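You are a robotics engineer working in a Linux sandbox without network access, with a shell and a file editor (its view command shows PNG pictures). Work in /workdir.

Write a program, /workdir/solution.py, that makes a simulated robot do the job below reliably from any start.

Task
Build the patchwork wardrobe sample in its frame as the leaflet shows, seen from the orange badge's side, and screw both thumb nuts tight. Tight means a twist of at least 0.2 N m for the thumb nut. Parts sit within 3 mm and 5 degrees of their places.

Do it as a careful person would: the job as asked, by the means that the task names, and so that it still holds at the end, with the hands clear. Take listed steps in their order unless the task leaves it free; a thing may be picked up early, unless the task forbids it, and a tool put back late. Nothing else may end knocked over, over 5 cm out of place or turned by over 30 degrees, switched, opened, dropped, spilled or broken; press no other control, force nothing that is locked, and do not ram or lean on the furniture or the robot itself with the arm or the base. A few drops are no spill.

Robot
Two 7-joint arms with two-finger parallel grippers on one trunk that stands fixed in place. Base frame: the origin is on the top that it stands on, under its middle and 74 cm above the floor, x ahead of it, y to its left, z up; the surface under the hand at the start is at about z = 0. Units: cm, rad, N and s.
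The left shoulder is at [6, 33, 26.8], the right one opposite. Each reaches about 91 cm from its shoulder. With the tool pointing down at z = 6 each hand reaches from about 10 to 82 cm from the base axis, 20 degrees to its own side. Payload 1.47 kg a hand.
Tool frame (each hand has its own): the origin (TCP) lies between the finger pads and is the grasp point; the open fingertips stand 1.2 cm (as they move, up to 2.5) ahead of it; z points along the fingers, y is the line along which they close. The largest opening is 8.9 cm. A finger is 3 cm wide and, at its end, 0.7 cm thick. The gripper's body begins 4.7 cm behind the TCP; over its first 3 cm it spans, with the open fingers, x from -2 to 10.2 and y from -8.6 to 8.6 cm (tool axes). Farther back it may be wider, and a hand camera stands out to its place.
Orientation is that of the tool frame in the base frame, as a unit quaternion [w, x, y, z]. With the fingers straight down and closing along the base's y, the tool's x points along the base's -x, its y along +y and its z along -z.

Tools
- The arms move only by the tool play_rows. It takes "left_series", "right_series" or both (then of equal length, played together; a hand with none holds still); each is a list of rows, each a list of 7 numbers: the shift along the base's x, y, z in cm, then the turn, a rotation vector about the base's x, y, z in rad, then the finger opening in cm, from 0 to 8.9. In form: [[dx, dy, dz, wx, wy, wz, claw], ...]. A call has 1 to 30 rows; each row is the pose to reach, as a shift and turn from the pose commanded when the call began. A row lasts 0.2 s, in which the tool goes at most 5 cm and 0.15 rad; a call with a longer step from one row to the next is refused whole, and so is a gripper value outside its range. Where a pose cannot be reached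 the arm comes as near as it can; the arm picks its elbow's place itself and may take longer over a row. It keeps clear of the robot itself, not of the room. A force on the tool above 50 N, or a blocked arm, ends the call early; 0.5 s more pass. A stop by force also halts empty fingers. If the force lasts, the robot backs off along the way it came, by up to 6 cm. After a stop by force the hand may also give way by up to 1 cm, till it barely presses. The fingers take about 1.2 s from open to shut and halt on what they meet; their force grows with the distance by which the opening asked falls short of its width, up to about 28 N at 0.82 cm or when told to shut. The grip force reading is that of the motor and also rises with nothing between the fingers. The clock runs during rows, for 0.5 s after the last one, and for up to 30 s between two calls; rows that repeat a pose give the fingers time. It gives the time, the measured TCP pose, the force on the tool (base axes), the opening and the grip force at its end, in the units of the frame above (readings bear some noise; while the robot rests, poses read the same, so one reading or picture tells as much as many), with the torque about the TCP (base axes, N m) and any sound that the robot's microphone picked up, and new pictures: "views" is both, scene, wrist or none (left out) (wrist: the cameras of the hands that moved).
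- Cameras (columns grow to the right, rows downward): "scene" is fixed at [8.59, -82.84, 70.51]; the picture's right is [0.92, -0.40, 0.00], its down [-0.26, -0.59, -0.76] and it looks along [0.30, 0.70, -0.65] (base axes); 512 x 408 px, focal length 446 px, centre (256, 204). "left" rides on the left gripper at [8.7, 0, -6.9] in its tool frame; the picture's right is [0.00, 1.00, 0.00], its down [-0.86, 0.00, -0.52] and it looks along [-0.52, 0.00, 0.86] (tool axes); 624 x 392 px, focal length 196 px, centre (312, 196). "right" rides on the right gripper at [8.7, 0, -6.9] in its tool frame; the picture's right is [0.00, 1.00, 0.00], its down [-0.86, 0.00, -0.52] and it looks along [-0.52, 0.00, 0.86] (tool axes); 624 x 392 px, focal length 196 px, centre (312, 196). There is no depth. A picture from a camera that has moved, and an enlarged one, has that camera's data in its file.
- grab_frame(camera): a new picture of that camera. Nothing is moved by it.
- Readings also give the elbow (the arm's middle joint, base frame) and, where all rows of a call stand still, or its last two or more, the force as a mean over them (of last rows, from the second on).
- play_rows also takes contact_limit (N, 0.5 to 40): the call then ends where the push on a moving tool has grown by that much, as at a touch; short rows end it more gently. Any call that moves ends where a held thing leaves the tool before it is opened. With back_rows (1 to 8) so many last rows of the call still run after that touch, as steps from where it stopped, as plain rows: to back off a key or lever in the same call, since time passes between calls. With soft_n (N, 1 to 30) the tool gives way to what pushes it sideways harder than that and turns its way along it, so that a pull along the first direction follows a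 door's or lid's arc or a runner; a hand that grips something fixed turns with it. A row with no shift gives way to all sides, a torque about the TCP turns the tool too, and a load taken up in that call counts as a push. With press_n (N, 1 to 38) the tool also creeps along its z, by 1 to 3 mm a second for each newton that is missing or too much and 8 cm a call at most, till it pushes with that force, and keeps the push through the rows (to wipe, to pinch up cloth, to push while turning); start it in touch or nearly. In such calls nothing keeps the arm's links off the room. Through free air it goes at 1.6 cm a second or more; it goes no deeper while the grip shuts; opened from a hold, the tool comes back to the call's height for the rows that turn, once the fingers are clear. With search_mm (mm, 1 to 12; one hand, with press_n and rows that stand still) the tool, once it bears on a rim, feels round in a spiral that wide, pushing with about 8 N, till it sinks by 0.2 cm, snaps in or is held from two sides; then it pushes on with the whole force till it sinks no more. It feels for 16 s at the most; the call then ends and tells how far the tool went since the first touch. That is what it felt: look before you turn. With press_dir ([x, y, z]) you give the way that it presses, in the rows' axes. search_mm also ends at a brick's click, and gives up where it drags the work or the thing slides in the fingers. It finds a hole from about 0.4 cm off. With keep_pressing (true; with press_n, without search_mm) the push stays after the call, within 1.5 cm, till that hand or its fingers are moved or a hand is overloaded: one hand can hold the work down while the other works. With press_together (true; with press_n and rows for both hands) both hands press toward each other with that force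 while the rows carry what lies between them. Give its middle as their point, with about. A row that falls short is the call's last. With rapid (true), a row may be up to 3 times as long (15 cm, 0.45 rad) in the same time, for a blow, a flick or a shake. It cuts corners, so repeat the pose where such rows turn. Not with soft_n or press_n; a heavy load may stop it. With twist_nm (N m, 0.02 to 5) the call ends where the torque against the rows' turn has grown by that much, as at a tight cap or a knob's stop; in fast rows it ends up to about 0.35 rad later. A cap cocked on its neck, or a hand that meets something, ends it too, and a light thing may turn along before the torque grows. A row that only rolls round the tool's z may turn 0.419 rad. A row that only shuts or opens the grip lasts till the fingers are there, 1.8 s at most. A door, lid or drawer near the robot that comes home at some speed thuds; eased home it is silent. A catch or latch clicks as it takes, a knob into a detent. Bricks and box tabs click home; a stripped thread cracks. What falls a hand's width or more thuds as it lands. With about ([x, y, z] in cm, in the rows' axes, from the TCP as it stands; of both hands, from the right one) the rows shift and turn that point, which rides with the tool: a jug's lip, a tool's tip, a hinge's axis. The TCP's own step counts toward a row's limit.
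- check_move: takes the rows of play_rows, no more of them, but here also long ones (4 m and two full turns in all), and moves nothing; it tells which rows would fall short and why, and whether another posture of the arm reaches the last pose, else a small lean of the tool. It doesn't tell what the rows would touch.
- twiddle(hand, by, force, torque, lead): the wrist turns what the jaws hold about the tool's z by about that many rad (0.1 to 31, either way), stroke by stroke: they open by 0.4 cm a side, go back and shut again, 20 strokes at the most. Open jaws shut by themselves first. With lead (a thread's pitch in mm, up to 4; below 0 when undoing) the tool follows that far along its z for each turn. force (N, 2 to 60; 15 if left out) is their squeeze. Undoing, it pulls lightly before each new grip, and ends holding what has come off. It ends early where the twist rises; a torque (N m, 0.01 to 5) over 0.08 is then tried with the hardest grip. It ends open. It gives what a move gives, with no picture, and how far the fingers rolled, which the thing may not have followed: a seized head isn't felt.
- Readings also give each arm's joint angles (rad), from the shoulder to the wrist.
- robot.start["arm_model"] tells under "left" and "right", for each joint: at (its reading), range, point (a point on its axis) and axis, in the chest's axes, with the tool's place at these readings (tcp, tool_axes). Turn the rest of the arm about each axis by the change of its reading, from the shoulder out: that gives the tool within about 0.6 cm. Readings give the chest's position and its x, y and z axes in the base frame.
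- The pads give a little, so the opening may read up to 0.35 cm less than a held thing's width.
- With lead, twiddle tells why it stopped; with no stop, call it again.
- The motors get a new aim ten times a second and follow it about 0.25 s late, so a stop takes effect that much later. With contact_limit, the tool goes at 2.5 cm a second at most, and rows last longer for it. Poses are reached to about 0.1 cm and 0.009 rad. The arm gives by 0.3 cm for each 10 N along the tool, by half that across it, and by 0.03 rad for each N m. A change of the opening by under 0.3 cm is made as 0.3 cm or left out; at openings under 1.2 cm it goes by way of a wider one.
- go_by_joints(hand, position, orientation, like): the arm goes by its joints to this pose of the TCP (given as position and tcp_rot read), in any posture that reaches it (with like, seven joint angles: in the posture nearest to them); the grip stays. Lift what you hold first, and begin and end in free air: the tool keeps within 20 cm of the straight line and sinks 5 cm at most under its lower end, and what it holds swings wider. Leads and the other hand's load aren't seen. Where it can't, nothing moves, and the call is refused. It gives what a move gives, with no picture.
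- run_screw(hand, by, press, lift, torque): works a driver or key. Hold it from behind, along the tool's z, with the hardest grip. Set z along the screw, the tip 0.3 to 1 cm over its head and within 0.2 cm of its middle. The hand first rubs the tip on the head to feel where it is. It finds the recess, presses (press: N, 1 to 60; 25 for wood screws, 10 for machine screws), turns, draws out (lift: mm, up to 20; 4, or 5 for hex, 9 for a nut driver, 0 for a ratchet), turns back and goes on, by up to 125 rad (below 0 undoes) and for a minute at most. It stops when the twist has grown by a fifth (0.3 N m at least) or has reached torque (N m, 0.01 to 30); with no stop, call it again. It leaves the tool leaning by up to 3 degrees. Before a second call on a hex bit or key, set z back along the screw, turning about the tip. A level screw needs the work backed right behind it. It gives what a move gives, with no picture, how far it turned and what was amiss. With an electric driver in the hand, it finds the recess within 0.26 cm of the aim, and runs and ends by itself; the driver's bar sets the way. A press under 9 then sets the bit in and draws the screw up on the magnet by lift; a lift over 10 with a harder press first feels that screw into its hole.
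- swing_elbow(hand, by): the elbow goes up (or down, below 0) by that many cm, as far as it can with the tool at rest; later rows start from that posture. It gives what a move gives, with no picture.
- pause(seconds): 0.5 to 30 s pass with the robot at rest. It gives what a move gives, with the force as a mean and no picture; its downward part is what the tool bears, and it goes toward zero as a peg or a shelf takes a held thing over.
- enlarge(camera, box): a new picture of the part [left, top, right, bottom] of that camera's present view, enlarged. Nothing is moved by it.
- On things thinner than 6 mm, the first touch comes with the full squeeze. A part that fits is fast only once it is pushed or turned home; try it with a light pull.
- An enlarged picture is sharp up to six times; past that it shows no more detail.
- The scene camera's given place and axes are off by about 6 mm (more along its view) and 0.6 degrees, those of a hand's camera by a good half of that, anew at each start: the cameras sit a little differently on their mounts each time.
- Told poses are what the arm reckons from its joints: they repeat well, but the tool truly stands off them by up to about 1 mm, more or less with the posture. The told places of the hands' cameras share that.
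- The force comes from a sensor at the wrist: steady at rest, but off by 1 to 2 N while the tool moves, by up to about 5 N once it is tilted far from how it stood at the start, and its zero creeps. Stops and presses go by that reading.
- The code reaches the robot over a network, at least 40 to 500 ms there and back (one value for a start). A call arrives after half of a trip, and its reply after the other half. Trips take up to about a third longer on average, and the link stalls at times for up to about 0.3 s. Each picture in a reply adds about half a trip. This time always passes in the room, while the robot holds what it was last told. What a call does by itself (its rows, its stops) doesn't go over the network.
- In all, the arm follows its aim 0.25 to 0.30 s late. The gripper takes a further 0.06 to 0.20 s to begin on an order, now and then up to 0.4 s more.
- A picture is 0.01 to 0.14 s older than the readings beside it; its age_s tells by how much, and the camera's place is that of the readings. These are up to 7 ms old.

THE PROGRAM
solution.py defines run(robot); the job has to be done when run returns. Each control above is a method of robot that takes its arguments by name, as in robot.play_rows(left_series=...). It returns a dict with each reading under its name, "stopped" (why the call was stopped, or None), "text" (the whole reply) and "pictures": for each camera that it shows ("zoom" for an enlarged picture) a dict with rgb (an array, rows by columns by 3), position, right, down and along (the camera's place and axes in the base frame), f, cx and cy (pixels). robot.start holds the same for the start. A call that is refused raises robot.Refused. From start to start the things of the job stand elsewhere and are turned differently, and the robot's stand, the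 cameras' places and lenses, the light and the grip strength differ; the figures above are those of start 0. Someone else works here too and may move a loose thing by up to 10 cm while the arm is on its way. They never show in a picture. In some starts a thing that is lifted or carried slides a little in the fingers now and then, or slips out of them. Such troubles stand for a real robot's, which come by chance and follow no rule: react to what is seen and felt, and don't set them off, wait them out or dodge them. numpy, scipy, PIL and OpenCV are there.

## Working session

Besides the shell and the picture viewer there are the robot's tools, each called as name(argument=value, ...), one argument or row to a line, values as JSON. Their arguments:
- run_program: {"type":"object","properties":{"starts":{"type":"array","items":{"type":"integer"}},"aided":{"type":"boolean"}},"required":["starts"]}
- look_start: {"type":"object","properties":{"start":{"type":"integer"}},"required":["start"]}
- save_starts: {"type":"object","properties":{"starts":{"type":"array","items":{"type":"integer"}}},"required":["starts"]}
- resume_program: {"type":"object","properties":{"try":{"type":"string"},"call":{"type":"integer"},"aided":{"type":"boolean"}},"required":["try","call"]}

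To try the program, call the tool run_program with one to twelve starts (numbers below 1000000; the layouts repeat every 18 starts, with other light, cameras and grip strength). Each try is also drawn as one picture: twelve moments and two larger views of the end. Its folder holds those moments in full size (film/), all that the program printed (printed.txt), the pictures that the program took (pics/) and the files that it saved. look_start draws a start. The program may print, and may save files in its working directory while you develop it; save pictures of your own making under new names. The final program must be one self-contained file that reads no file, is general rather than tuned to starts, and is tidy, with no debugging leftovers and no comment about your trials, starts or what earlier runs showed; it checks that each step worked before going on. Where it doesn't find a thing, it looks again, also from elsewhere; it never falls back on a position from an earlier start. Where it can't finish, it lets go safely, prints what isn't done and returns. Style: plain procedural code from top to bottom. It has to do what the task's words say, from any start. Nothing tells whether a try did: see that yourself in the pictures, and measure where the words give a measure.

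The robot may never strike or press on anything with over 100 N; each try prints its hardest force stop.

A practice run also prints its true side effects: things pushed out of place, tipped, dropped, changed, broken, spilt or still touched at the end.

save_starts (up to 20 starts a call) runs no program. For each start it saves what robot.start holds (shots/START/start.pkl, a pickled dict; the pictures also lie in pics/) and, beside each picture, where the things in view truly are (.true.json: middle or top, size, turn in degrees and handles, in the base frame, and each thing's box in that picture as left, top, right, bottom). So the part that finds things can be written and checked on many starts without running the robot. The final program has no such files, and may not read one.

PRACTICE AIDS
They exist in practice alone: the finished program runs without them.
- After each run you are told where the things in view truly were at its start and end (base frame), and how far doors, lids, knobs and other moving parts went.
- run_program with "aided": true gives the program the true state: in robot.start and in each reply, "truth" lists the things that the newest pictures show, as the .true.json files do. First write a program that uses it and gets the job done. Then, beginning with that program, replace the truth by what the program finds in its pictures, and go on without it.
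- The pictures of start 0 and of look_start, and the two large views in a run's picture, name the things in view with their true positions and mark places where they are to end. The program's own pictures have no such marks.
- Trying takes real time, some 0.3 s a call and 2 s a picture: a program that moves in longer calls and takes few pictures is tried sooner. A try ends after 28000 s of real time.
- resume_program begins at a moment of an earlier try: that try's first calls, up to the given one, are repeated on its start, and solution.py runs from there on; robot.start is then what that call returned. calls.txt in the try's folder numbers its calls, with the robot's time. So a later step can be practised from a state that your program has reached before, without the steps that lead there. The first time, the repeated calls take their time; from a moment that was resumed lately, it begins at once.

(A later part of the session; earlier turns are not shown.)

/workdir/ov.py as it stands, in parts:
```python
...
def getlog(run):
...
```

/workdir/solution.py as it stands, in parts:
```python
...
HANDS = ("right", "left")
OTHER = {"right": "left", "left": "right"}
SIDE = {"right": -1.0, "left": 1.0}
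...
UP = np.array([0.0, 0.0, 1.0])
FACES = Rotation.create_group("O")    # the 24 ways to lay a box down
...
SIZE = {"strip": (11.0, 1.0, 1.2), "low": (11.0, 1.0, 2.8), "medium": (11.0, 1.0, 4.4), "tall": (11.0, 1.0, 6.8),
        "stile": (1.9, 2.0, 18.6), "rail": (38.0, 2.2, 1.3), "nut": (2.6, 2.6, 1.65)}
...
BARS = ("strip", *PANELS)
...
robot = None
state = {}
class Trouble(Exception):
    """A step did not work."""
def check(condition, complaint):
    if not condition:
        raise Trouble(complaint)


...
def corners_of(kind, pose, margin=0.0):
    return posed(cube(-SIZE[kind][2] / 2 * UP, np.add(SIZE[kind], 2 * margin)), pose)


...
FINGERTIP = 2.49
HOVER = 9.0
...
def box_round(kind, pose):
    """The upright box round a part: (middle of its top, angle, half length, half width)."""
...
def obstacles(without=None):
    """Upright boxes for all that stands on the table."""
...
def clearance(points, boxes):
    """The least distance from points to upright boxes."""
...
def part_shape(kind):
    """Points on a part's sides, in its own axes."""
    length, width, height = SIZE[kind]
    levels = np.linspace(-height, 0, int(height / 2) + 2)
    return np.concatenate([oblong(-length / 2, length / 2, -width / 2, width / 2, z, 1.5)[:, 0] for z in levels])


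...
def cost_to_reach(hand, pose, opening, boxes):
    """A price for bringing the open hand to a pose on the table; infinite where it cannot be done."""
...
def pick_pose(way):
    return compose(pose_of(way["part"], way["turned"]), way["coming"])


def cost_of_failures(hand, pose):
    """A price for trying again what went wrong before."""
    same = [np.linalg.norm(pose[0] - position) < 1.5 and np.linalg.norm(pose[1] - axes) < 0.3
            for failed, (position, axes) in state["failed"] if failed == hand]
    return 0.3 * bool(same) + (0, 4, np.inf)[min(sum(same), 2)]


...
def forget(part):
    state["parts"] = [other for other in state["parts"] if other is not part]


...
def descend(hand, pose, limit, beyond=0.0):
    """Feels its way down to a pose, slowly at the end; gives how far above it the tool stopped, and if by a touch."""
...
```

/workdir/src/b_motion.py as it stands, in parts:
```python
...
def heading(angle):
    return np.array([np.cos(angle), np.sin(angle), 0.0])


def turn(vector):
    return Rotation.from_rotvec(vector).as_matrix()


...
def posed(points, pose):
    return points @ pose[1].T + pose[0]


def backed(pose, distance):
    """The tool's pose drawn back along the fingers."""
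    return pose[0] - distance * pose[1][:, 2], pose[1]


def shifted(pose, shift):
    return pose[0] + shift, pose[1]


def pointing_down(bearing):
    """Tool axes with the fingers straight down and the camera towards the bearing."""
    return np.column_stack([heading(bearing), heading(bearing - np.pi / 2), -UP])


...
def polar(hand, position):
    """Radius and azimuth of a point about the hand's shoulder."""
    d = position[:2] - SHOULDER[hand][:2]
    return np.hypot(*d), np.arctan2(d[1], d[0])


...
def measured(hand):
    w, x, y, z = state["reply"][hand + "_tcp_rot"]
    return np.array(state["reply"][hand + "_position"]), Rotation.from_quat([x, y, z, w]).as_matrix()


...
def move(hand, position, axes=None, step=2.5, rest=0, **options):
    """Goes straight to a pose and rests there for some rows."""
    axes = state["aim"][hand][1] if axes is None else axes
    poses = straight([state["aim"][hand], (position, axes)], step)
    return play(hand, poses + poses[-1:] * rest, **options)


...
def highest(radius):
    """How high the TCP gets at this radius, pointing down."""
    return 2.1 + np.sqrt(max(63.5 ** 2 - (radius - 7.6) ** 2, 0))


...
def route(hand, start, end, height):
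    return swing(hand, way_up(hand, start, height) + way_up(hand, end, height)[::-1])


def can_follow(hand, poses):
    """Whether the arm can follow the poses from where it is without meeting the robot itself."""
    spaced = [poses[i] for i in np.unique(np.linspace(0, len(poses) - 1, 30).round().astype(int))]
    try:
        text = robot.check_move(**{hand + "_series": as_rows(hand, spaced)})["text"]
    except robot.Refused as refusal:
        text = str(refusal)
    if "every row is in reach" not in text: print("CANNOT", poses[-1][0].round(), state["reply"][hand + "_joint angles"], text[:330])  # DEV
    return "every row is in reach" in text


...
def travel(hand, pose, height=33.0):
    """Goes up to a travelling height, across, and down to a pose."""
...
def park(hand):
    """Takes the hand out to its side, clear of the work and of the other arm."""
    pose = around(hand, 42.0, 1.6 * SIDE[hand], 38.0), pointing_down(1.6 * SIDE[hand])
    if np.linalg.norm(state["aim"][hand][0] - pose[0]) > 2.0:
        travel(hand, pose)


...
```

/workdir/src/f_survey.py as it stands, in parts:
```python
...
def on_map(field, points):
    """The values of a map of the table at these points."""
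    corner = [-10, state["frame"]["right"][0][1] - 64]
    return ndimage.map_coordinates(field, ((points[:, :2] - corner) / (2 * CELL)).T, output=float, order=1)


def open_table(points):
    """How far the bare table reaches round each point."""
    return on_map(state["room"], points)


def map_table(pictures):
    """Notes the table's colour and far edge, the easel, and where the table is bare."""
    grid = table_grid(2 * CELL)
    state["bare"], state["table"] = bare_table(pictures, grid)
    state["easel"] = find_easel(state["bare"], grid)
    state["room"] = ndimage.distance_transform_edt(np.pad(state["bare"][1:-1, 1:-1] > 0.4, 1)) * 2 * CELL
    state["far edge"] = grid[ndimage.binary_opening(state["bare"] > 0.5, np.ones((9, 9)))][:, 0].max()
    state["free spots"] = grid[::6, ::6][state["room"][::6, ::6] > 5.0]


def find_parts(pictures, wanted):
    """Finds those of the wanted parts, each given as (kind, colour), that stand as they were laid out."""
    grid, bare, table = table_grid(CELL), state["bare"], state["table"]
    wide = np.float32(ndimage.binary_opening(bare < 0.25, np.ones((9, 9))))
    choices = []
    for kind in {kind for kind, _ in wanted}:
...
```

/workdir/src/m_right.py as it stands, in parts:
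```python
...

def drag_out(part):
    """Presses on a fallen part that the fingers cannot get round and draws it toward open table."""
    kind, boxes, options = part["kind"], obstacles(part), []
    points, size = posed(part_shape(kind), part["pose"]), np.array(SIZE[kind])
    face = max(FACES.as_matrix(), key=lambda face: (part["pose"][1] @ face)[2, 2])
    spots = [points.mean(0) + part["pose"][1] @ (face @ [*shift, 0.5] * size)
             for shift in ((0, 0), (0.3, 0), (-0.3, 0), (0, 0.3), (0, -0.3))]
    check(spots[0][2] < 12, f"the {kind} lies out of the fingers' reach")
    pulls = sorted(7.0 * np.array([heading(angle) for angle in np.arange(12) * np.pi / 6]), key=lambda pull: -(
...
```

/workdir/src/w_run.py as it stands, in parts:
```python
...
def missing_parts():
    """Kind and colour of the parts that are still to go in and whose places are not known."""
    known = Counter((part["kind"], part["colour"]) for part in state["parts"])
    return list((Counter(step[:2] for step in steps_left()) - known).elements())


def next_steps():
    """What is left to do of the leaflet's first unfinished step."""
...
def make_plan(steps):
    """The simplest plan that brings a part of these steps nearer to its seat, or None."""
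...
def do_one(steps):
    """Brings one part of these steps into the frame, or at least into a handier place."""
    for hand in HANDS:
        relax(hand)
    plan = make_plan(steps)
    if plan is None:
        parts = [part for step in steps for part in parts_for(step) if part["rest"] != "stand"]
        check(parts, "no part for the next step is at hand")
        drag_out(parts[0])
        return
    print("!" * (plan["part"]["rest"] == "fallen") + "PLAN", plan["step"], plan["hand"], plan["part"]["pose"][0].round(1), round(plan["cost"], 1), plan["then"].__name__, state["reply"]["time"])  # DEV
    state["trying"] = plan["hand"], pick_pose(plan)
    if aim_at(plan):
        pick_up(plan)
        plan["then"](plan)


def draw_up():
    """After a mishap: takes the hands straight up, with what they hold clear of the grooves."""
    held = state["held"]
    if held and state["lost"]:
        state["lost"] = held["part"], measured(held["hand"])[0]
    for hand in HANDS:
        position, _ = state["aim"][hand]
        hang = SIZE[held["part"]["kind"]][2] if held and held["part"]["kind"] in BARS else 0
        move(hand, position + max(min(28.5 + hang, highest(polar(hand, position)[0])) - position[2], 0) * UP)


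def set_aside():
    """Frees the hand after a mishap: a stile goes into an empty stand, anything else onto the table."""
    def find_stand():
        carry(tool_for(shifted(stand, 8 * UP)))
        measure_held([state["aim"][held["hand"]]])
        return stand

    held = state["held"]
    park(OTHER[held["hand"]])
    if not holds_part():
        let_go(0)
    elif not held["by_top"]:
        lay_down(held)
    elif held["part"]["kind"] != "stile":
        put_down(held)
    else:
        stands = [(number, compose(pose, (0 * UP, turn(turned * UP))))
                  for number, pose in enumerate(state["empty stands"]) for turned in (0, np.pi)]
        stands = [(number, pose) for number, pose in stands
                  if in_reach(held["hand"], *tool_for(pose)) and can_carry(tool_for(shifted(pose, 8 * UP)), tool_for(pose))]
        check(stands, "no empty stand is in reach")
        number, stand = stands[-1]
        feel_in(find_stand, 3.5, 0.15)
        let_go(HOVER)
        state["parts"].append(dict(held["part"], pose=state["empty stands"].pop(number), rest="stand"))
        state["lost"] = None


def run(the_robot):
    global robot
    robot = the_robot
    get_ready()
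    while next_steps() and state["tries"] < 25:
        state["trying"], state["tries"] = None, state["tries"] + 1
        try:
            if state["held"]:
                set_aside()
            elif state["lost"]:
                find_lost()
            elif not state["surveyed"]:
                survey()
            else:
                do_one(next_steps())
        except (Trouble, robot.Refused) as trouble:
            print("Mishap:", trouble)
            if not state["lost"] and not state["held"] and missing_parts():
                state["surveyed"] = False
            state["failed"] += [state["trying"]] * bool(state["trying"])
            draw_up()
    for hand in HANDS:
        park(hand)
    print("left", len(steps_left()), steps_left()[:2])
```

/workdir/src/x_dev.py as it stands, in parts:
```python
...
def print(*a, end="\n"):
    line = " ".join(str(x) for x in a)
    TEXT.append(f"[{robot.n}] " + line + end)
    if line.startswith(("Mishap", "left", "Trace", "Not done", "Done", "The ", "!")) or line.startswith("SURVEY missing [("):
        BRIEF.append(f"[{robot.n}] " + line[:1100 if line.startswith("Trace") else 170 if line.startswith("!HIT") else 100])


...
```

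```bash
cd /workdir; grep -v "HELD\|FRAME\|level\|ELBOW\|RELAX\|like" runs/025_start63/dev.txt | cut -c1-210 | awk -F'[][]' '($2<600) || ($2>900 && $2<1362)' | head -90
```

```text
[556] ! SEARCH strip [11.5  1.8  5.5] [-1. -0. -0.] 0.22
[572] ! SEARCH strip [11.7 -1.5  0.5] [ 0.  1. -0.] 0.8
[574] PLAN ('strip', 'brass', 1) left [  8.5 -11.9   1.2] 1.3 set_in 835.4
[578] PART strip [ 0.03 -0.14 -0.03  0.03] [0.98] table
[580] PART strip [-0.02 -0.03  0.    0.  ] [0.93] table
[582]   down 0.05 [-0.06  0.03] [0.1, 0.0, 0.0] None
[594]   down 0.05 [ 0.01 -0.03] [-1.0, 0.9, 6.1] None
[599] CANNOT [ 6. 13.  3.] [-0.576, -0.302, -0.848, 1.794, -0.229, 1.553, 0.201] right hand would fall short: row 24, 25, 26, 27, 28, 29, 30 (row 24: the arm would meet the other arm; short by 3.4 cm and 0.07 r
[902] CANNOT [ 3. -8. 34.] [1.031, -0.571, 0.492, 2.168, 0.264, 1.492, -2.21] left hand would fall short: row 2, 3, 4, 5, 6, 7, 8, 9, 10, 11, 12, 13 (row 2: the arm would meet the robot's body; short by 1.0 cm 
[903] CANNOT [11. -8. 34.] [1.031, -0.571, 0.492, 2.168, 0.264, 1.492, -2.21] left hand would fall short: row 2, 3, 4, 5, 6, 7, 8, 9, 10, 11, 12, 13, 14, 15, 16, 17, 18, 19, 20, 21, 22, 23, 24 (row 2: the arm w
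[904] CANNOT [13.  0. 34.] [1.031, -0.571, 0.492, 2.168, 0.264, 1.492, -2.21] left hand would fall short: row 2, 3, 4, 5, 6, 7, 8, 9, 10, 11, 12, 13, 14, 15, 16, 17, 18, 19, 20, 21, 22, 23, 24, 25, 26, 27, 28, 
[918] CANNOT [ 1. -6. 34.] [1.522, -0.445, 0.105, 2.142, 0.04, 1.44, -0.621] right hand would fall short: row 5, 6, 7, 8, 9, 10, 11, 12, 13 (row 5: the arm would meet the robot's body; short by 0.9 cm and 0.14 
[918] ! SEARCH strip [ 6.9 -3.3  0.6] [ 0. -0. -1.] 0.63
[921] CANNOT [ 2. -4. 34.] [-0.745, -0.262, -0.721, 1.801, -0.175, 1.536, 0.154] left hand would fall short: row 29, 30 (row 29: the arm would meet the robot's body; short by 1.5 cm and 0.07 rad; no clear postu
[931] ! SEARCH strip [ 8.3 -7.4  0.4] [ 0.01 -0.9  -0.43] 0.4
[936] CANNOT [ 5. -5. 34.] [1.41, -0.546, 0.173, 2.213, 0.093, 1.466, -2.066] left hand would fall short: row 3, 4, 5, 6, 7, 8, 9, 10, 11, 12, 13 (row 3: the arm would meet the robot's body; short by 0.6 cm and
[942] ! SEARCH strip [ 7.2 -1.7  5.5] [-1. -0.  0.] 0.4
[943] CANNOT [ 7. -8.  3.] [0.489, -0.712, 0.614, 2.192, 0.386, 1.56, 1.555] left hand would fall short: row 19, 20, 21, 22, 23, 24, 25, 26 (row 19: the arm would meet the other arm; short by 2.5 cm and 0.035 r
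[944] PLAN ('strip', 'brass', 1) left [ 6.9 -3.3  1.2] 3.2 put_down 1542.8
[947] PART strip [ 0.08 -0.08 -0.02 -0.01] [0.98] table
[949] PART strip [-0.01 -0.01  0.01  0.  ] [0.86] table
[951]   down 0.71 [ 0.05 -0.09] [0.0, -0.4, 1.0] stopped in row 5 (left hand): the force on the tool changed by as much
[951] Mishap: the fingers met something on their way to the strip
[954] CANNOT [ 7. -8.  3.] [0.815, -0.34, 0.632, 2.15, 0.202, 1.272, 0.183] left hand would fall short: row 9, 10, 11, 12, 13, 14, 15, 16 (row 9: the arm would meet the other arm; short by 2.7 cm and 0.052 rad;
[957] PLAN ('strip', 'brass', 1) right [ 7.  -3.4  1.2] 3.2 put_down 1580.6
[962] PART strip [-0.05  0.16 -0.05 -0.  ] [0.95] table
[964] PART strip [-0.    0.02 -0.   -0.01] [0.88] table
[966]   down 0.68 [0.02 0.05] [0.5, 0.2, 1.3] stopped in row 5 (right hand): the force on the tool changed by as muc
[966] Mishap: the fingers met something on their way to the strip
[972] CANNOT [ 7. -8.  3.] [-0.569, -0.316, -0.852, 1.801, -0.232, 1.548, 0.208] left hand would fall short: row 24, 25, 26, 27, 28, 29, 30 (row 24: the arm would meet the other arm; short by 0.5 cm and 0.017 r
[973] CANNOT [ 8. -8.  3.] [-0.569, -0.316, -0.852, 1.801, -0.232, 1.548, 0.208] left hand would fall short: row 26, 27, 28, 29, 30 (row 26: the arm would meet the other arm; short by 6.0 cm and 0.122 rad; anot
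[974] CANNOT [ 8. -8.  3.] [-0.569, -0.316, -0.852, 1.801, -0.232, 1.548, 0.208] left hand would fall short: row 25, 26, 27, 28, 29, 30 (row 25: the arm would meet the other arm; short by 2.3 cm and 0.07 rad; n
[975] CANNOT [ 7. -8.  3.] [-0.569, -0.316, -0.852, 1.801, -0.232, 1.548, 0.208] left hand would fall short: row 24, 25, 26, 27, 28, 29, 30 (row 24: the arm would meet the other arm; short by 1.7 cm and 0.035 r
[976] PLAN ('strip', 'brass', 1) left [ 7.  -3.2  1.2] 7.5 put_down 1618.4
[980] PART strip [ 0.02 -0.16 -0.03  0.01] [1.] table
[982] PART strip [-0.03 -0.03 -0.    0.01] [0.93] table
[984]   down 0.72 [ 0.04 -0.1 ] [-0.2, -0.5, 1.0] stopped in row 5 (left hand): the force on the tool changed by as much
[984] Mishap: the fingers met something on their way to the strip
[987] CANNOT [ 7. -8.  3.] [0.789, -0.349, 0.651, 2.15, 0.22, 1.276, 0.173] left hand would fall short: row 6, 8, 9, 10, 11, 12, 13, 14, 15, 16 (row 6: the arm would meet the other arm; short by 0.3 cm and 0.01
[988] CANNOT [ 8. -8.  3.] [0.789, -0.349, 0.651, 2.15, 0.22, 1.276, 0.173] left hand would fall short: row 8, 9, 10, 11, 12, 13, 14, 15 (row 8: the arm would meet the other arm; short by 2.4 cm and 0.035 rad; 
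[989] CANNOT [ 8. -8.  3.] [0.789, -0.349, 0.651, 2.15, 0.22, 1.276, 0.173] left hand would fall short: row 7, 8, 9, 10, 11, 12, 13, 14, 15 (row 7: the arm would meet the other arm; short by 1.4 cm and 0.035 ra
[990] PLAN ('strip', 'brass', 1) left [ 7.  -3.4  1.2] 4.4 put_down 1639.0
[993] PART strip [ 0.04  0.05 -0.03 -0.01] [1.] table
[995] PART strip [-0.   -0.02  0.01  0.  ] [0.98] table
[997]   down 0.76 [ 0.08 -0.03] [-0.4, -1.0, 1.5] stopped in row 4 (left hand): the force on the tool changed by as much
[997] Mishap: the fingers met something on their way to the strip
[1000] CANNOT [ 7. -8.  3.] [0.813, -0.34, 0.628, 2.149, 0.211, 1.276, -0.124] left hand would fall short: row 5, 6, 7, 8, 9, 10, 11, 12, 13, 14, 15 (row 5: the arm would meet the other arm; short by 0.5 cm and
[1001] CANNOT [ 8. -8.  3.] [0.813, -0.34, 0.628, 2.149, 0.211, 1.276, -0.124] left hand would fall short: row 9, 10, 11, 12, 13, 14, 15, 16 (row 9: the arm would meet the other arm; short by 2.4 cm and 0.035 r
[1002] CANNOT [ 8. -8.  3.] [0.813, -0.34, 0.628, 2.149, 0.211, 1.276, -0.124] left hand would fall short: row 8, 9, 10, 11, 12, 13, 14, 15, 16 (row 8: the arm would meet the other arm; short by 1.9 cm and 0.05
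[1003] CANNOT [ 7. -8.  3.] [0.813, -0.34, 0.628, 2.149, 0.211, 1.276, -0.124] left hand would fall short: row 6, 7, 8, 9, 10, 11, 12, 13, 14, 15, 16 (row 6: the arm would meet the other arm; short by 0.7 cm an
[1006] PLAN ('strip', 'brass', 1) right [ 7.  -3.4  1.2] 7.6 put_down 1672.6
[1011] PART strip [-0.12  0.12 -0.04  0.  ] [0.95] table
[1013] PART strip [ 0.04  0.02 -0.06 -0.01] [0.88] table
[1015]   down 0.71 [ 0.04 -0.  ] [0.7, 0.2, 0.7] stopped in row 5 (right hand): the force on the tool changed by as muc
[1015] Mishap: the fingers met something on their way to the strip
[1021] CANNOT [ 7. -8.  3.] [-0.604, -0.302, -0.826, 1.801, -0.22, 1.546, 0.197] left hand would fall short: row 24, 25, 26, 27, 28, 29, 30 (row 24: the arm would meet the other arm; short by 0.6 cm and 0.017 r
[1022] CANNOT [ 8. -8.  3.] [-0.604, -0.302, -0.826, 1.801, -0.22, 1.546, 0.197] left hand would fall short: row 26, 27, 28, 29, 30 (row 26: the arm would meet the other arm; short by 6.0 cm and 0.122 rad; anot
[1023] CANNOT [ 8. -8.  3.] [-0.604, -0.302, -0.826, 1.801, -0.22, 1.546, 0.197] left hand would fall short: row 25, 26, 27, 28, 29, 30 (row 25: the arm would meet the other arm; short by 2.5 cm and 0.07 rad; n
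[1024] CANNOT [ 7. -8.  3.] [-0.604, -0.302, -0.826, 1.801, -0.22, 1.546, 0.197] left hand would fall short: row 24, 25, 26, 27, 28, 29, 30 (row 24: the arm would meet the other arm; short by 1.9 cm and 0.052 r
[1025] CANNOT [ 7. -8.  3.] [-0.604, -0.302, -0.826, 1.801, -0.22, 1.546, 0.197] left hand would fall short: row 24, 25, 26, 27, 28, 29, 30 (row 24: the arm would meet the other arm; short by 0.6 cm and 0.017 r
[1026] CANNOT [ 8. -8.  3.] [-0.604, -0.302, -0.826, 1.801, -0.22, 1.546, 0.197] left hand would fall short: row 26, 27, 28, 29, 30 (row 26: the arm would meet the other arm; short by 6.0 cm and 0.122 rad; anot
[1027] CANNOT [ 8. -8.  3.] [-0.604, -0.302, -0.826, 1.801, -0.22, 1.546, 0.197] left hand would fall short: row 25, 26, 27, 28, 29, 30 (row 25: the arm would meet the other arm; short by 2.5 cm and 0.07 rad; n
[1028] CANNOT [ 7. -8.  3.] [-0.604, -0.302, -0.826, 1.801, -0.22, 1.546, 0.197] left hand would fall short: row 24, 25, 26, 27, 28, 29, 30 (row 24: the arm would meet the other arm; short by 1.9 cm and 0.052 r
[1029] !PLAN ('strip', 'brass', 1) left [12.3 -1.5  0.5] 1.1 hand_over 1710.3
[1033] PART fallen strip [0. 0. 0.] [0. 0. 0.] 0.0
[1033] Mishap: the strip is not where it was seen
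[1100] CANNOT [ 13. -12.  34.] [0.295, -0.25, 1.145, 1.808, 0.229, 1.442, -0.803] left hand would fall short: row 4, 5, 6, 7, 8, 9, 10, 11, 12, 13 (row 4: the arm would meet the other arm; short by 0.7 cm and 0
[1104] ! SEARCH strip [ 8.3 -7.5  0.5] [-0. -1. -0.] 0.72
[1105] CANNOT [  9. -11.   3.] [0.609, -0.431, 0.593, 2.054, 0.237, 1.456, 1.731] left hand would fall short: row 17, 18, 19, 20, 21, 22, 23, 24, 25, 26, 27 (row 17: the arm would meet the other arm; short by 0
[1106] CANNOT [  9. -12.   3.] [0.609, -0.431, 0.593, 2.054, 0.237, 1.456, 1.731] left hand would fall short: row 15, 16, 17, 18, 19, 20, 21, 22, 23, 24, 25, 26, 27 (row 15: the arm would meet the other arm; sh
[1107] CANNOT [  9. -11.   3.] [0.609, -0.431, 0.593, 2.054, 0.237, 1.456, 1.731] left hand would fall short: row 17, 18, 19, 20, 21, 22, 23, 24, 25, 26, 27 (row 17: the arm would meet the other arm; short by 0
[1108] CANNOT [  9. -12.   3.] [0.609, -0.431, 0.593, 2.054, 0.237, 1.456, 1.731] left hand would fall short: row 15, 16, 17, 18, 19, 20, 21, 22, 23, 24, 25, 26, 27 (row 15: the arm would meet the other arm; sh
[1109] CANNOT [  9. -11.   3.] [0.609, -0.431, 0.593, 2.054, 0.237, 1.456, 1.731] left hand would fall short: row 16, 17, 18, 19, 20, 21, 22, 23, 24, 25, 26, 27 (row 16: the arm would meet the other arm; short 
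[1110] CANNOT [  9. -11.   3.] [0.609, -0.431, 0.593, 2.054, 0.237, 1.456, 1.731] left hand would fall short: row 17, 18, 19, 20, 21, 22, 23, 24, 25, 26, 27 (row 17: the arm would meet the other arm; short by 0
[1111] CANNOT [  9. -12.   3.] [0.609, -0.431, 0.593, 2.054, 0.237, 1.456, 1.731] left hand would fall short: row 15, 16, 17, 18, 19, 20, 21, 22, 23, 24, 25, 26, 27 (row 15: the arm would meet the other arm; sh
[1112] CANNOT [  9. -11.   3.] [0.609, -0.431, 0.593, 2.054, 0.237, 1.456, 1.731] left hand would fall short: row 17, 18, 19, 20, 21, 22, 23, 24, 25, 26, 27 (row 17: the arm would meet the other arm; short by 0
[1113] CANNOT [  9. -12.   3.] [0.609, -0.431, 0.593, 2.054, 0.237, 1.456, 1.731] left hand would fall short: row 15, 16, 17, 18, 19, 20, 21, 22, 23, 24, 25, 26, 27 (row 15: the arm would meet the other arm; sh
[1114] CANNOT [  9. -11.   3.] [0.609, -0.431, 0.593, 2.054, 0.237, 1.456, 1.731] left hand would fall short: row 16, 17, 18, 19, 20, 21, 22, 23, 24, 25, 26, 27 (row 16: the arm would meet the other arm; short 
[1115] CANNOT [  9. -11.   3.] [0.609, -0.431, 0.593, 2.054, 0.237, 1.456, 1.731] left hand would fall short: row 17, 18, 19, 20, 21, 22, 23, 24, 25, 26, 27 (row 17: the arm would meet the other arm; short by 0
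[1116] CANNOT [  9. -12.   3.] [0.609, -0.431, 0.593, 2.054, 0.237, 1.456, 1.731] left hand would fall short: row 15, 16, 17, 18, 19, 20, 21, 22, 23, 24, 25, 26, 27 (row 15: the arm would meet the other arm; sh
[1117] CANNOT [  9. -11.   3.] [0.609, -0.431, 0.593, 2.054, 0.237, 1.456, 1.731] left hand would fall short: row 17, 18, 19, 20, 21, 22, 23, 24, 25, 26, 27 (row 17: the arm would meet the other arm; short by 0
[1118] CANNOT [  9. -12.   3.] [0.609, -0.431, 0.593, 2.054, 0.237, 1.456, 1.731] left hand would fall short: row 15, 16, 17, 18, 19, 20, 21, 22, 23, 24, 25, 26, 27 (row 15: the arm would meet the other arm; sh
[1119] CANNOT [ 8. -8.  3.] [0.609, -0.431, 0.593, 2.054, 0.237, 1.456, 1.731] left hand would fall short: row 19, 20, 21, 22, 23, 24, 25, 26, 27 (row 19: the arm would meet the other arm; short by 3.5 cm and 0
[1120] CANNOT [  9. -11.   3.] [0.609, -0.431, 0.593, 2.054, 0.237, 1.456, 1.731] left hand would fall short: row 16, 17, 18, 19, 20, 21, 22, 23, 24, 25, 26, 27 (row 16: the arm would meet the other arm; short 
[1121] CANNOT [  9. -11.   3.] [0.609, -0.431, 0.593, 2.054, 0.237, 1.456, 1.731] left hand would fall short: row 17, 18, 19, 20, 21, 22, 23, 24, 25, 26, 27 (row 17: the arm would meet the other arm; short by 0
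[1122] CANNOT [  9. -12.   3.] [0.609, -0.431, 0.593, 2.054, 0.237, 1.456, 1.731] left hand would fall short: row 15, 16, 17, 18, 19, 20, 21, 22, 23, 24, 25, 26, 27 (row 15: the arm would meet the other arm; sh
[1123] CANNOT [  9. -11.   3.] [0.609, -0.431, 0.593, 2.054, 0.237, 1.456, 1.731] left hand would fall short: row 17, 18, 19, 20, 21, 22, 23, 24, 25, 26, 27 (row 17: the arm would meet the other arm; short by 0
[1124] CANNOT [  9. -12.   3.] [0.609, -0.431, 0.593, 2.054, 0.237, 1.456, 1.731] left hand would fall short: row 15, 16, 17, 18, 19, 20, 21, 22, 23, 24, 25, 26, 27 (row 15: the arm would meet the other arm; sh
[1125] CANNOT [ 8. -8.  3.] [0.609, -0.431, 0.593, 2.054, 0.237, 1.456, 1.731] left hand would fall short: row 19, 20, 21, 22, 23, 24, 25, 26, 27 (row 19: the arm would meet the other arm; short by 3.5 cm and 0
[1126] CANNOT [  9. -11.   3.] [0.609, -0.431, 0.593, 2.054, 0.237, 1.456, 1.731] left hand would fall short: row 16, 17, 18, 19, 20, 21, 22, 23, 24, 25, 26, 27 (row 16: the arm would meet the other arm; short 
```

```bash
cd /workdir; grep "PLAN\|DRAG\|Mishap\|SEARCH\|The \|HIT\|OVER" runs/025_start63/dev.txt | awk -F'[][]' '($2>594 && $2<920)' | cut -c1-130; grep "SHORT" runs/025_start63/dev.txt | head -2 | cut -c1-420; awk -F'[][]' '($2>1330 && $2<1357)' runs/025_start63/dev.txt | cut -c1-200
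```

```text
[612] PLAN ('strip', 'brass', -1) left [ 5.5 11.9  1.2] 2.9 put_down 891.1
[635] PLAN ('strip', 'brass', -1) right [41.  -1.9  1.2] 1.2 set_in 950.9
[661] PLAN ('tall', 'white', 0) left [ 28.5 -29.9   7.4] 1.6 set_in 1002.2
[689] PLAN ('medium', 'brown', 1) left [ 19.  -29.4   5. ] 2.9 put_down 1049.3
[707] PLAN ('medium', 'brown', 1) left [44.   1.1  4.4] 0.8 set_in 1086.7
[729] PLAN ('low', 'brown', -1) left [20.  41.9  2.8] 1.7 put_down 1125.6
[749] PLAN ('low', 'brown', -1) right [44.   1.1  2.8] 0.8 set_in 1176.3
[777] !PLAN ('strip', 'brass', 1) left [43.6 11.3  0.5] 0.6 hand_over 1233.3
[791] ! OVER strip [0.11 0.08 0.2 ] [-0.03 -0.06  0.01] [0.81 0.64 0.62 0.63 0.58]
[807] PLAN ('strip', 'brass', -1) right [41.  -1.9  1.2] 1.2 set_in 1306.5
[833] ! DRAG strip left [13.1 -2.4  4.1] [-3.5 -6.1  0. ] 2.2
[918] ! SEARCH strip [ 6.9 -3.3  0.6] [ 0. -0. -1.] 0.63
[1356] SHORT [  7.54 -12.13  34.16] [0.752, -0.127, 0.731, 1.817, 0.086, 1.419, -0.675] ['left hand out of reach, approached as far as the arm can: row 1 (row 1: the arm would meet the other arm; short by 1.7 cm and 0.052 rad)']
[1359] SHORT [  7.51 -12.14  34.16] [0.752, -0.127, 0.731, 1.817, 0.086, 1.419, -0.675] ['left hand out of reach, approached as far as the arm can: row 1 (row 1: the arm would meet the other arm; short by 3.7 cm and 0.105 rad)']
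[1344] CANNOT [ 2. -6. 34.] [1.08, -0.634, 0.365, 2.236, 0.213, 1.506, -0.799] right hand would fall short: row 6, 7, 8, 9, 10, 11, 12, 13, 14 (row 6: the arm would meet the robot's body; short by 0.5
[1344] ! SEARCH strip [ 8.3 -7.4  0.5] [ 0.  1. -0.] 0.63
[1344]   like [1.   0.84 1.   0.94 0.84] 17.0
[1354] CANNOT [ 13. -12.  34.] [0.773, -0.126, 0.754, 1.817, 0.086, 1.417, -0.688] left hand would fall short: row 2, 3, 4, 5, 6, 7, 8, 9, 10, 11, 12, 13 (row 2: the arm would meet the other arm; shor
[1355] CANNOT [14. -4. 34.] [0.773, -0.126, 0.754, 1.817, 0.086, 1.417, -0.688] left hand would fall short: row 2, 3, 4, 5, 6, 7, 8, 9, 10, 11, 12, 13, 14, 15, 16, 17, 18, 19, 20, 21, 22, 23, 24 (row 
[1356] SHORT [  7.54 -12.13  34.16] [0.752, -0.127, 0.731, 1.817, 0.086, 1.419, -0.675] ['left hand out of reach, approached as far as the arm can: row 1 (row 1: the arm would meet the other arm; shor
[1356] Mishap: the left hand did not get to [ 5. 75. 38.]: the arm fell short
```

```bash
cd /workdir; python3 - <<'E'
def sub(f,a,b):
    s=open(f).read(); assert s.count(a)==1,(f,a,s.count(a)); open(f,'w').write(s.replace(a,b))
f='src/m_right.py'
s=open(f).read(); a=s.index('def drag_out')
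s=s[:a]+'''def pulls_on(part):
    """Shifts along the table, each with a price: low if it takes the part past its neighbours to an open, handy place."""
    boxes, points, pulls = obstacles(part), posed(part_shape(part["kind"]), part["pose"]), []
    wedged = min(clearance(points, boxes), 0)
    for length, angle in product((4.0, 8.0), np.arange(16) * np.pi / 8):
        pull = length * heading(angle)
        way = clearance(np.concatenate([points + share * pull for share in np.linspace(0.1, 1, 10)]), boxes)
        middle = points.mean(0) + pull
        awkward = min(abs(polar(hand, middle)[0] - 42) for hand in HANDS) + 2 * max(18 - middle[0], 0)
        room = min(clearance(points + pull, boxes), 3) + 0.5 * open_table(points + pull).clip(0, 3).mean()
        pulls.append((6 * max(wedged - way - 0.1, 0) + 0.1 * awkward - room, pull))
    return sorted(pulls, key=lambda pull: pull[0])[:4]


def presses_on(part):
    """Poses in which the shut fingers bear on a part's upper face, each with a price."""
    size, (position, axes) = np.array(SIZE[part["kind"]]), part["pose"]
    face = max(FACES.as_matrix(), key=lambda face: (axes @ face)[2, 2])
    yaw = box_round(part["kind"], part["pose"])[1]
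    for shift, bearing, lean in product(((0, 0), (0.3, 0), (-0.3, 0), (0, 0.3), (0, -0.3)),
                                        yaw + np.arange(8) * np.pi / 4, (0, 0.4, -0.4)):
        spot = position + axes @ ((face @ [*shift, 0.5] - UP / 2) * size)
        tool = pointing_down(bearing) @ turn([0, lean, 0])
        if spot[2] < 12:
            yield 2 * abs(lean) + any(shift), backed((spot + 1.5 * np.sign(lean) * tool[:, 0], tool), FINGERTIP)


def drag_out(parts):
    """Presses on one of these parts, which the fingers cannot get round, and draws it toward open table."""
    options = []
    for part in parts:
        boxes, pulls = obstacles(part), pulls_on(part)
        for hand, (cost, pose) in product(HANDS, presses_on(part)):
            cost += cost_to_reach(hand, pose, 0.0, boxes) / 2 + cost_of_failures(hand, pose)
            options += [(cost + price + cost_to_reach(hand, shifted(pose, pull), 0.0, boxes) / 2, part, hand, pose, pull)
                        for price, pull in pulls if cost < np.inf]
    for cost, part, hand, pose, pull in sorted(options, key=lambda option: option[0])[:150]:
        park(OTHER[hand])
        there = route(hand, state["aim"][hand], backed(pose, HOVER), 33.0)
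        if cost < np.inf and can_follow(hand, there + [pose, shifted(pose, pull)]):
            break
    else:
        raise Trouble(f"the {parts[0]['kind']} lies out of the fingers' reach")
    print("! DRAG", part["kind"], hand, pose[0].round(1), pull.round(1), round(cost, 1))  # DEV
    state["claw"][hand], state["lost"] = 0.0, (part, pose[0] + pull)
    state["failed"].append((hand, pose))
    travel(hand, backed(pose, HOVER))
    check(not move(hand, *backed(pose, 2.0), contact_limit=6.0), f"the hand met something on its way to the {part['kind']}")
    descend(hand, pose, 3.0, 0.6)
    move(hand, state["aim"][hand][0] + pull, step=0.3, press_n=5.0, press_dir=[0.0, 0.0, -1.0])
    move(hand, *backed(measured(hand), HOVER))


'''
open(f,'w').write(s)

f='src/f_survey.py'
sub(f,'''    """Notes the table's colour and far edge, the easel, and where the table is bare."""''',
'''    """Notes the table's colour and far edge, the easel, and where the table is bare; forgets parts that have gone."""''')
sub(f,'''[state["room"][::6, ::6] > 5.0]
''','''[state["room"][::6, ::6] > 5.0]
    for part in state["parts"]:
        corners = corners_of(part["kind"], part["pose"], -0.25)
        lowest = corners[corners[:, 2] < 0.6]
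        if len(lowest) > 3 and on_map(state["bare"], np.linspace(lowest, lowest[::-1], 5).reshape(-1, 3)).mean() > 0.7:
            print("!GONE", part["kind"], part["pose"][0].round())  # DEV
            forget(part)
''')

f='src/w_run.py'
s=open(f).read()
s=s.replace('drag_out(parts[0])','drag_out(parts)')
a=s.index('def draw_up'); b=s.index('def set_aside')
s=s[:a]+'''def draw_back():
    """After a mishap: takes the hands straight up, with what they hold clear of the grooves, then in from the other arm."""
    held = state["held"]
    hang = SIZE[held["part"]["kind"]][2] if held and held["part"]["kind"] in BARS else 0
    for hand in HANDS:
        position = state["aim"][hand][0]
        if held and held["hand"] == hand and state["lost"]:
            state["lost"] = held["part"], position
        move(hand, np.r_[position[:2], max(min(28.5 + hang, highest(polar(hand, position)[0])), position[2])])
        position = state["aim"][hand][0]
        if polar(OTHER[hand], position)[0] < 30 or np.hypot(*position[:2]) < 20:
            move(hand, position + [8, 8 * SIDE[hand], 0])


'''+s[b:]
s=s.replace('''            if not state["lost"] and not state["held"] and missing_parts():
''','''            if not state["lost"] and not state["held"]:
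''').replace('draw_up()','draw_back()')
open(f,'w').write(s)
E
cat > src/y_drill.py <<'E'


# ---- DEV drill: injected drops
RNG, DROPS, _as_rows, _play, FIRED = None, Counter(), as_rows, play, []
MODE = "MODE_X"
if MODE == "big":
    LEAFLET = [LEAFLET[0], LEAFLET[6], LEAFLET[7], *LEAFLET[1:6]]
    DROPS.update(stile=1, rail=1, nut=2); STOP = 5
elif MODE == "nut":
    LEAFLET = [LEAFLET[0], LEAFLET[6], LEAFLET[7], *LEAFLET[1:6]]
    DROPS.update(nut=2); STOP = 5
else:
    DROPS.update(tall=2, medium=2, low=1, strip=2); STOP = 11
DROPPED = set()


def as_rows(hand, poses):
    global RNG
    rows, held = _as_rows(hand, poses), state["held"]
    RNG = RNG or np.random.default_rng(int(robot.start["pictures"]["scene"]["rgb"].sum()))
    names = [f.name for f in traceback.extract_stack()]
    if held and held["hand"] == hand and "play" in names and len(rows) > 6 and held.get("then") and held["then"].__name__ == "set_in" \
            and len(state["done"]) not in DROPPED and DROPS[held["part"]["kind"]] > 0 and "true_seat" not in names \
            and ("carry" in names and RNG.random() < 0.8 or "pick_up" in names and RNG.random() < 0.3):
        DROPS[held["part"]["kind"]] -= 1; DROPPED.add(len(state["done"]))
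        k = int(RNG.integers(3, len(rows) - 2)); rows = rows[:k + 4]
        for row in rows[k:]: row[6] = held["width"] + 1.5
        FIRED.append(f"!INJECT {held['part']['kind']} {poses[k][0].round()}")
    return rows


def play(hand, poses, **options):
    if len(state["done"]) >= STOP: print("left: drill done"); raise SystemExit
    for first in range(0, len(poses), 30):
        stopped = _play(hand, poses[first:first + 30], **options)
        if FIRED: print(FIRED.pop()); raise Trouble("injected")
        if stopped: return stopped
E
cat > drill.sh <<'E'
#!/bin/bash
cd /workdir; sed "s/MODE_X/$1/" src/y_drill.py | cat src/x_dev.py - > /tmp/dev.py; ./build.sh /tmp/dev.py
E
chmod +x drill.sh; sed -i 's/if "every row is in reach" not in text: print("CANNOT", poses\[-1\]\[0\].round(), state\["reply"\]\[hand + "_joint angles"\], text\[:330\])/if "every row is in reach" not in text: print("CANNOT", hand, poses[-1][0].round(), text[text.find("("):][:70])/' src/b_motion.py
sed -i 's/    if line.startswith((/    if line != "Mishap: injected" and line.startswith((/' src/x_dev.py
./drill.sh big
cat > t26.py <<'E'
# t26.py RUN CALL : offline plan / drag choice at a logged step
from ov import *
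import tdev
d,L=getlog(sys.argv[1]); e=[e for e in L if e['tag']=='step' and e['call']<=int(sys.argv[2])][-1]; state.update(e['state']); print(e['call'],next_steps())
tdev.can_take=tdev.can_follow=lambda *a:True; tdev.park=lambda *a:None
def stop(*a): raise SystemExit
tdev.travel=stop; t=time.time()
p=make_plan(next_steps())
if p: print(p['then'].__name__,p['hand'],round(p['cost'],1),pick_pose(p)[0].round(1),pick_pose(p)[1][:,2].round(2),round(time.time()-t))
else:
    P=[part for part in state['parts'] if (part['kind'],part['colour']) in [s[:2] for s in next_steps()]]
    for q in P: print(corners_of(q['kind'],q['pose']).mean(0).round(1),[(round(c,1),v[:2].round(1).tolist()) for c,v in pulls_on(q)])
    try: drag_out(P)
    finally: print(round(time.time()-t))
E
python3 t26.py 025_start63 833
```

```text
828 [('strip', 'brass', 1), ('strip', 'brass', 0)]
put_down left 6.4 [11.4 -6.7  3.1] [ 0.03  0.34 -0.94] 5
```

```bash
cd /workdir; ls; wc -l src/*.py; cat drill.sh build.sh
```

```text
build.sh
calib.pkl
devlib.py
drill.sh
ds.py
e1.py
e2.py
e3.py
e4.py
e5.py
e6.py
e7.py
fitdev.py
mk.sh
mkresume.py
mont.py
ov.py
pics
refit.py
resume.pkl
runs
shots
solution.py
src
src_v1
start0
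stitch.py
t1.py
t10.py
t11.py
t12.py
t13.py
t14.py
t15.py
t16.py
t17.py
t18.py
t19.py
t2.py
t20.py
t21.py
t22.py
t23.py
t24.py
t25.py
t26.py
t3.py
t4.py
t5.py
t6.py
t7.py
t8.py
t9.py
tcal.py
tdev.py
    62 src/a_head.py
   268 src/b_motion.py
    47 src/c_camera.py
   105 src/d_edges.py
    81 src/e_shapes.py
   303 src/f_survey.py
   275 src/g_plan.py
   180 src/h_handle.py
   170 src/i_build.py
   201 src/k_lost.py
   174 src/m_right.py
   164 src/w_run.py
    94 src/x_dev.py
    37 src/y_drill.py
  2161 total
#!/bin/bash
cd /workdir; sed "s/MODE_X/$1/" src/y_drill.py | cat src/x_dev.py - > /tmp/dev.py; ./build.sh /tmp/dev.py
#!/bin/bash
# build.sh [extra file]  : concatenates the sources
cd /workdir; cat src/[a-w]_*.py $1 > solution.py; python3 -m pyflakes solution.py 2>/dev/null; python3 -c "import ast;ast.parse(open('solution.py').read())"
```

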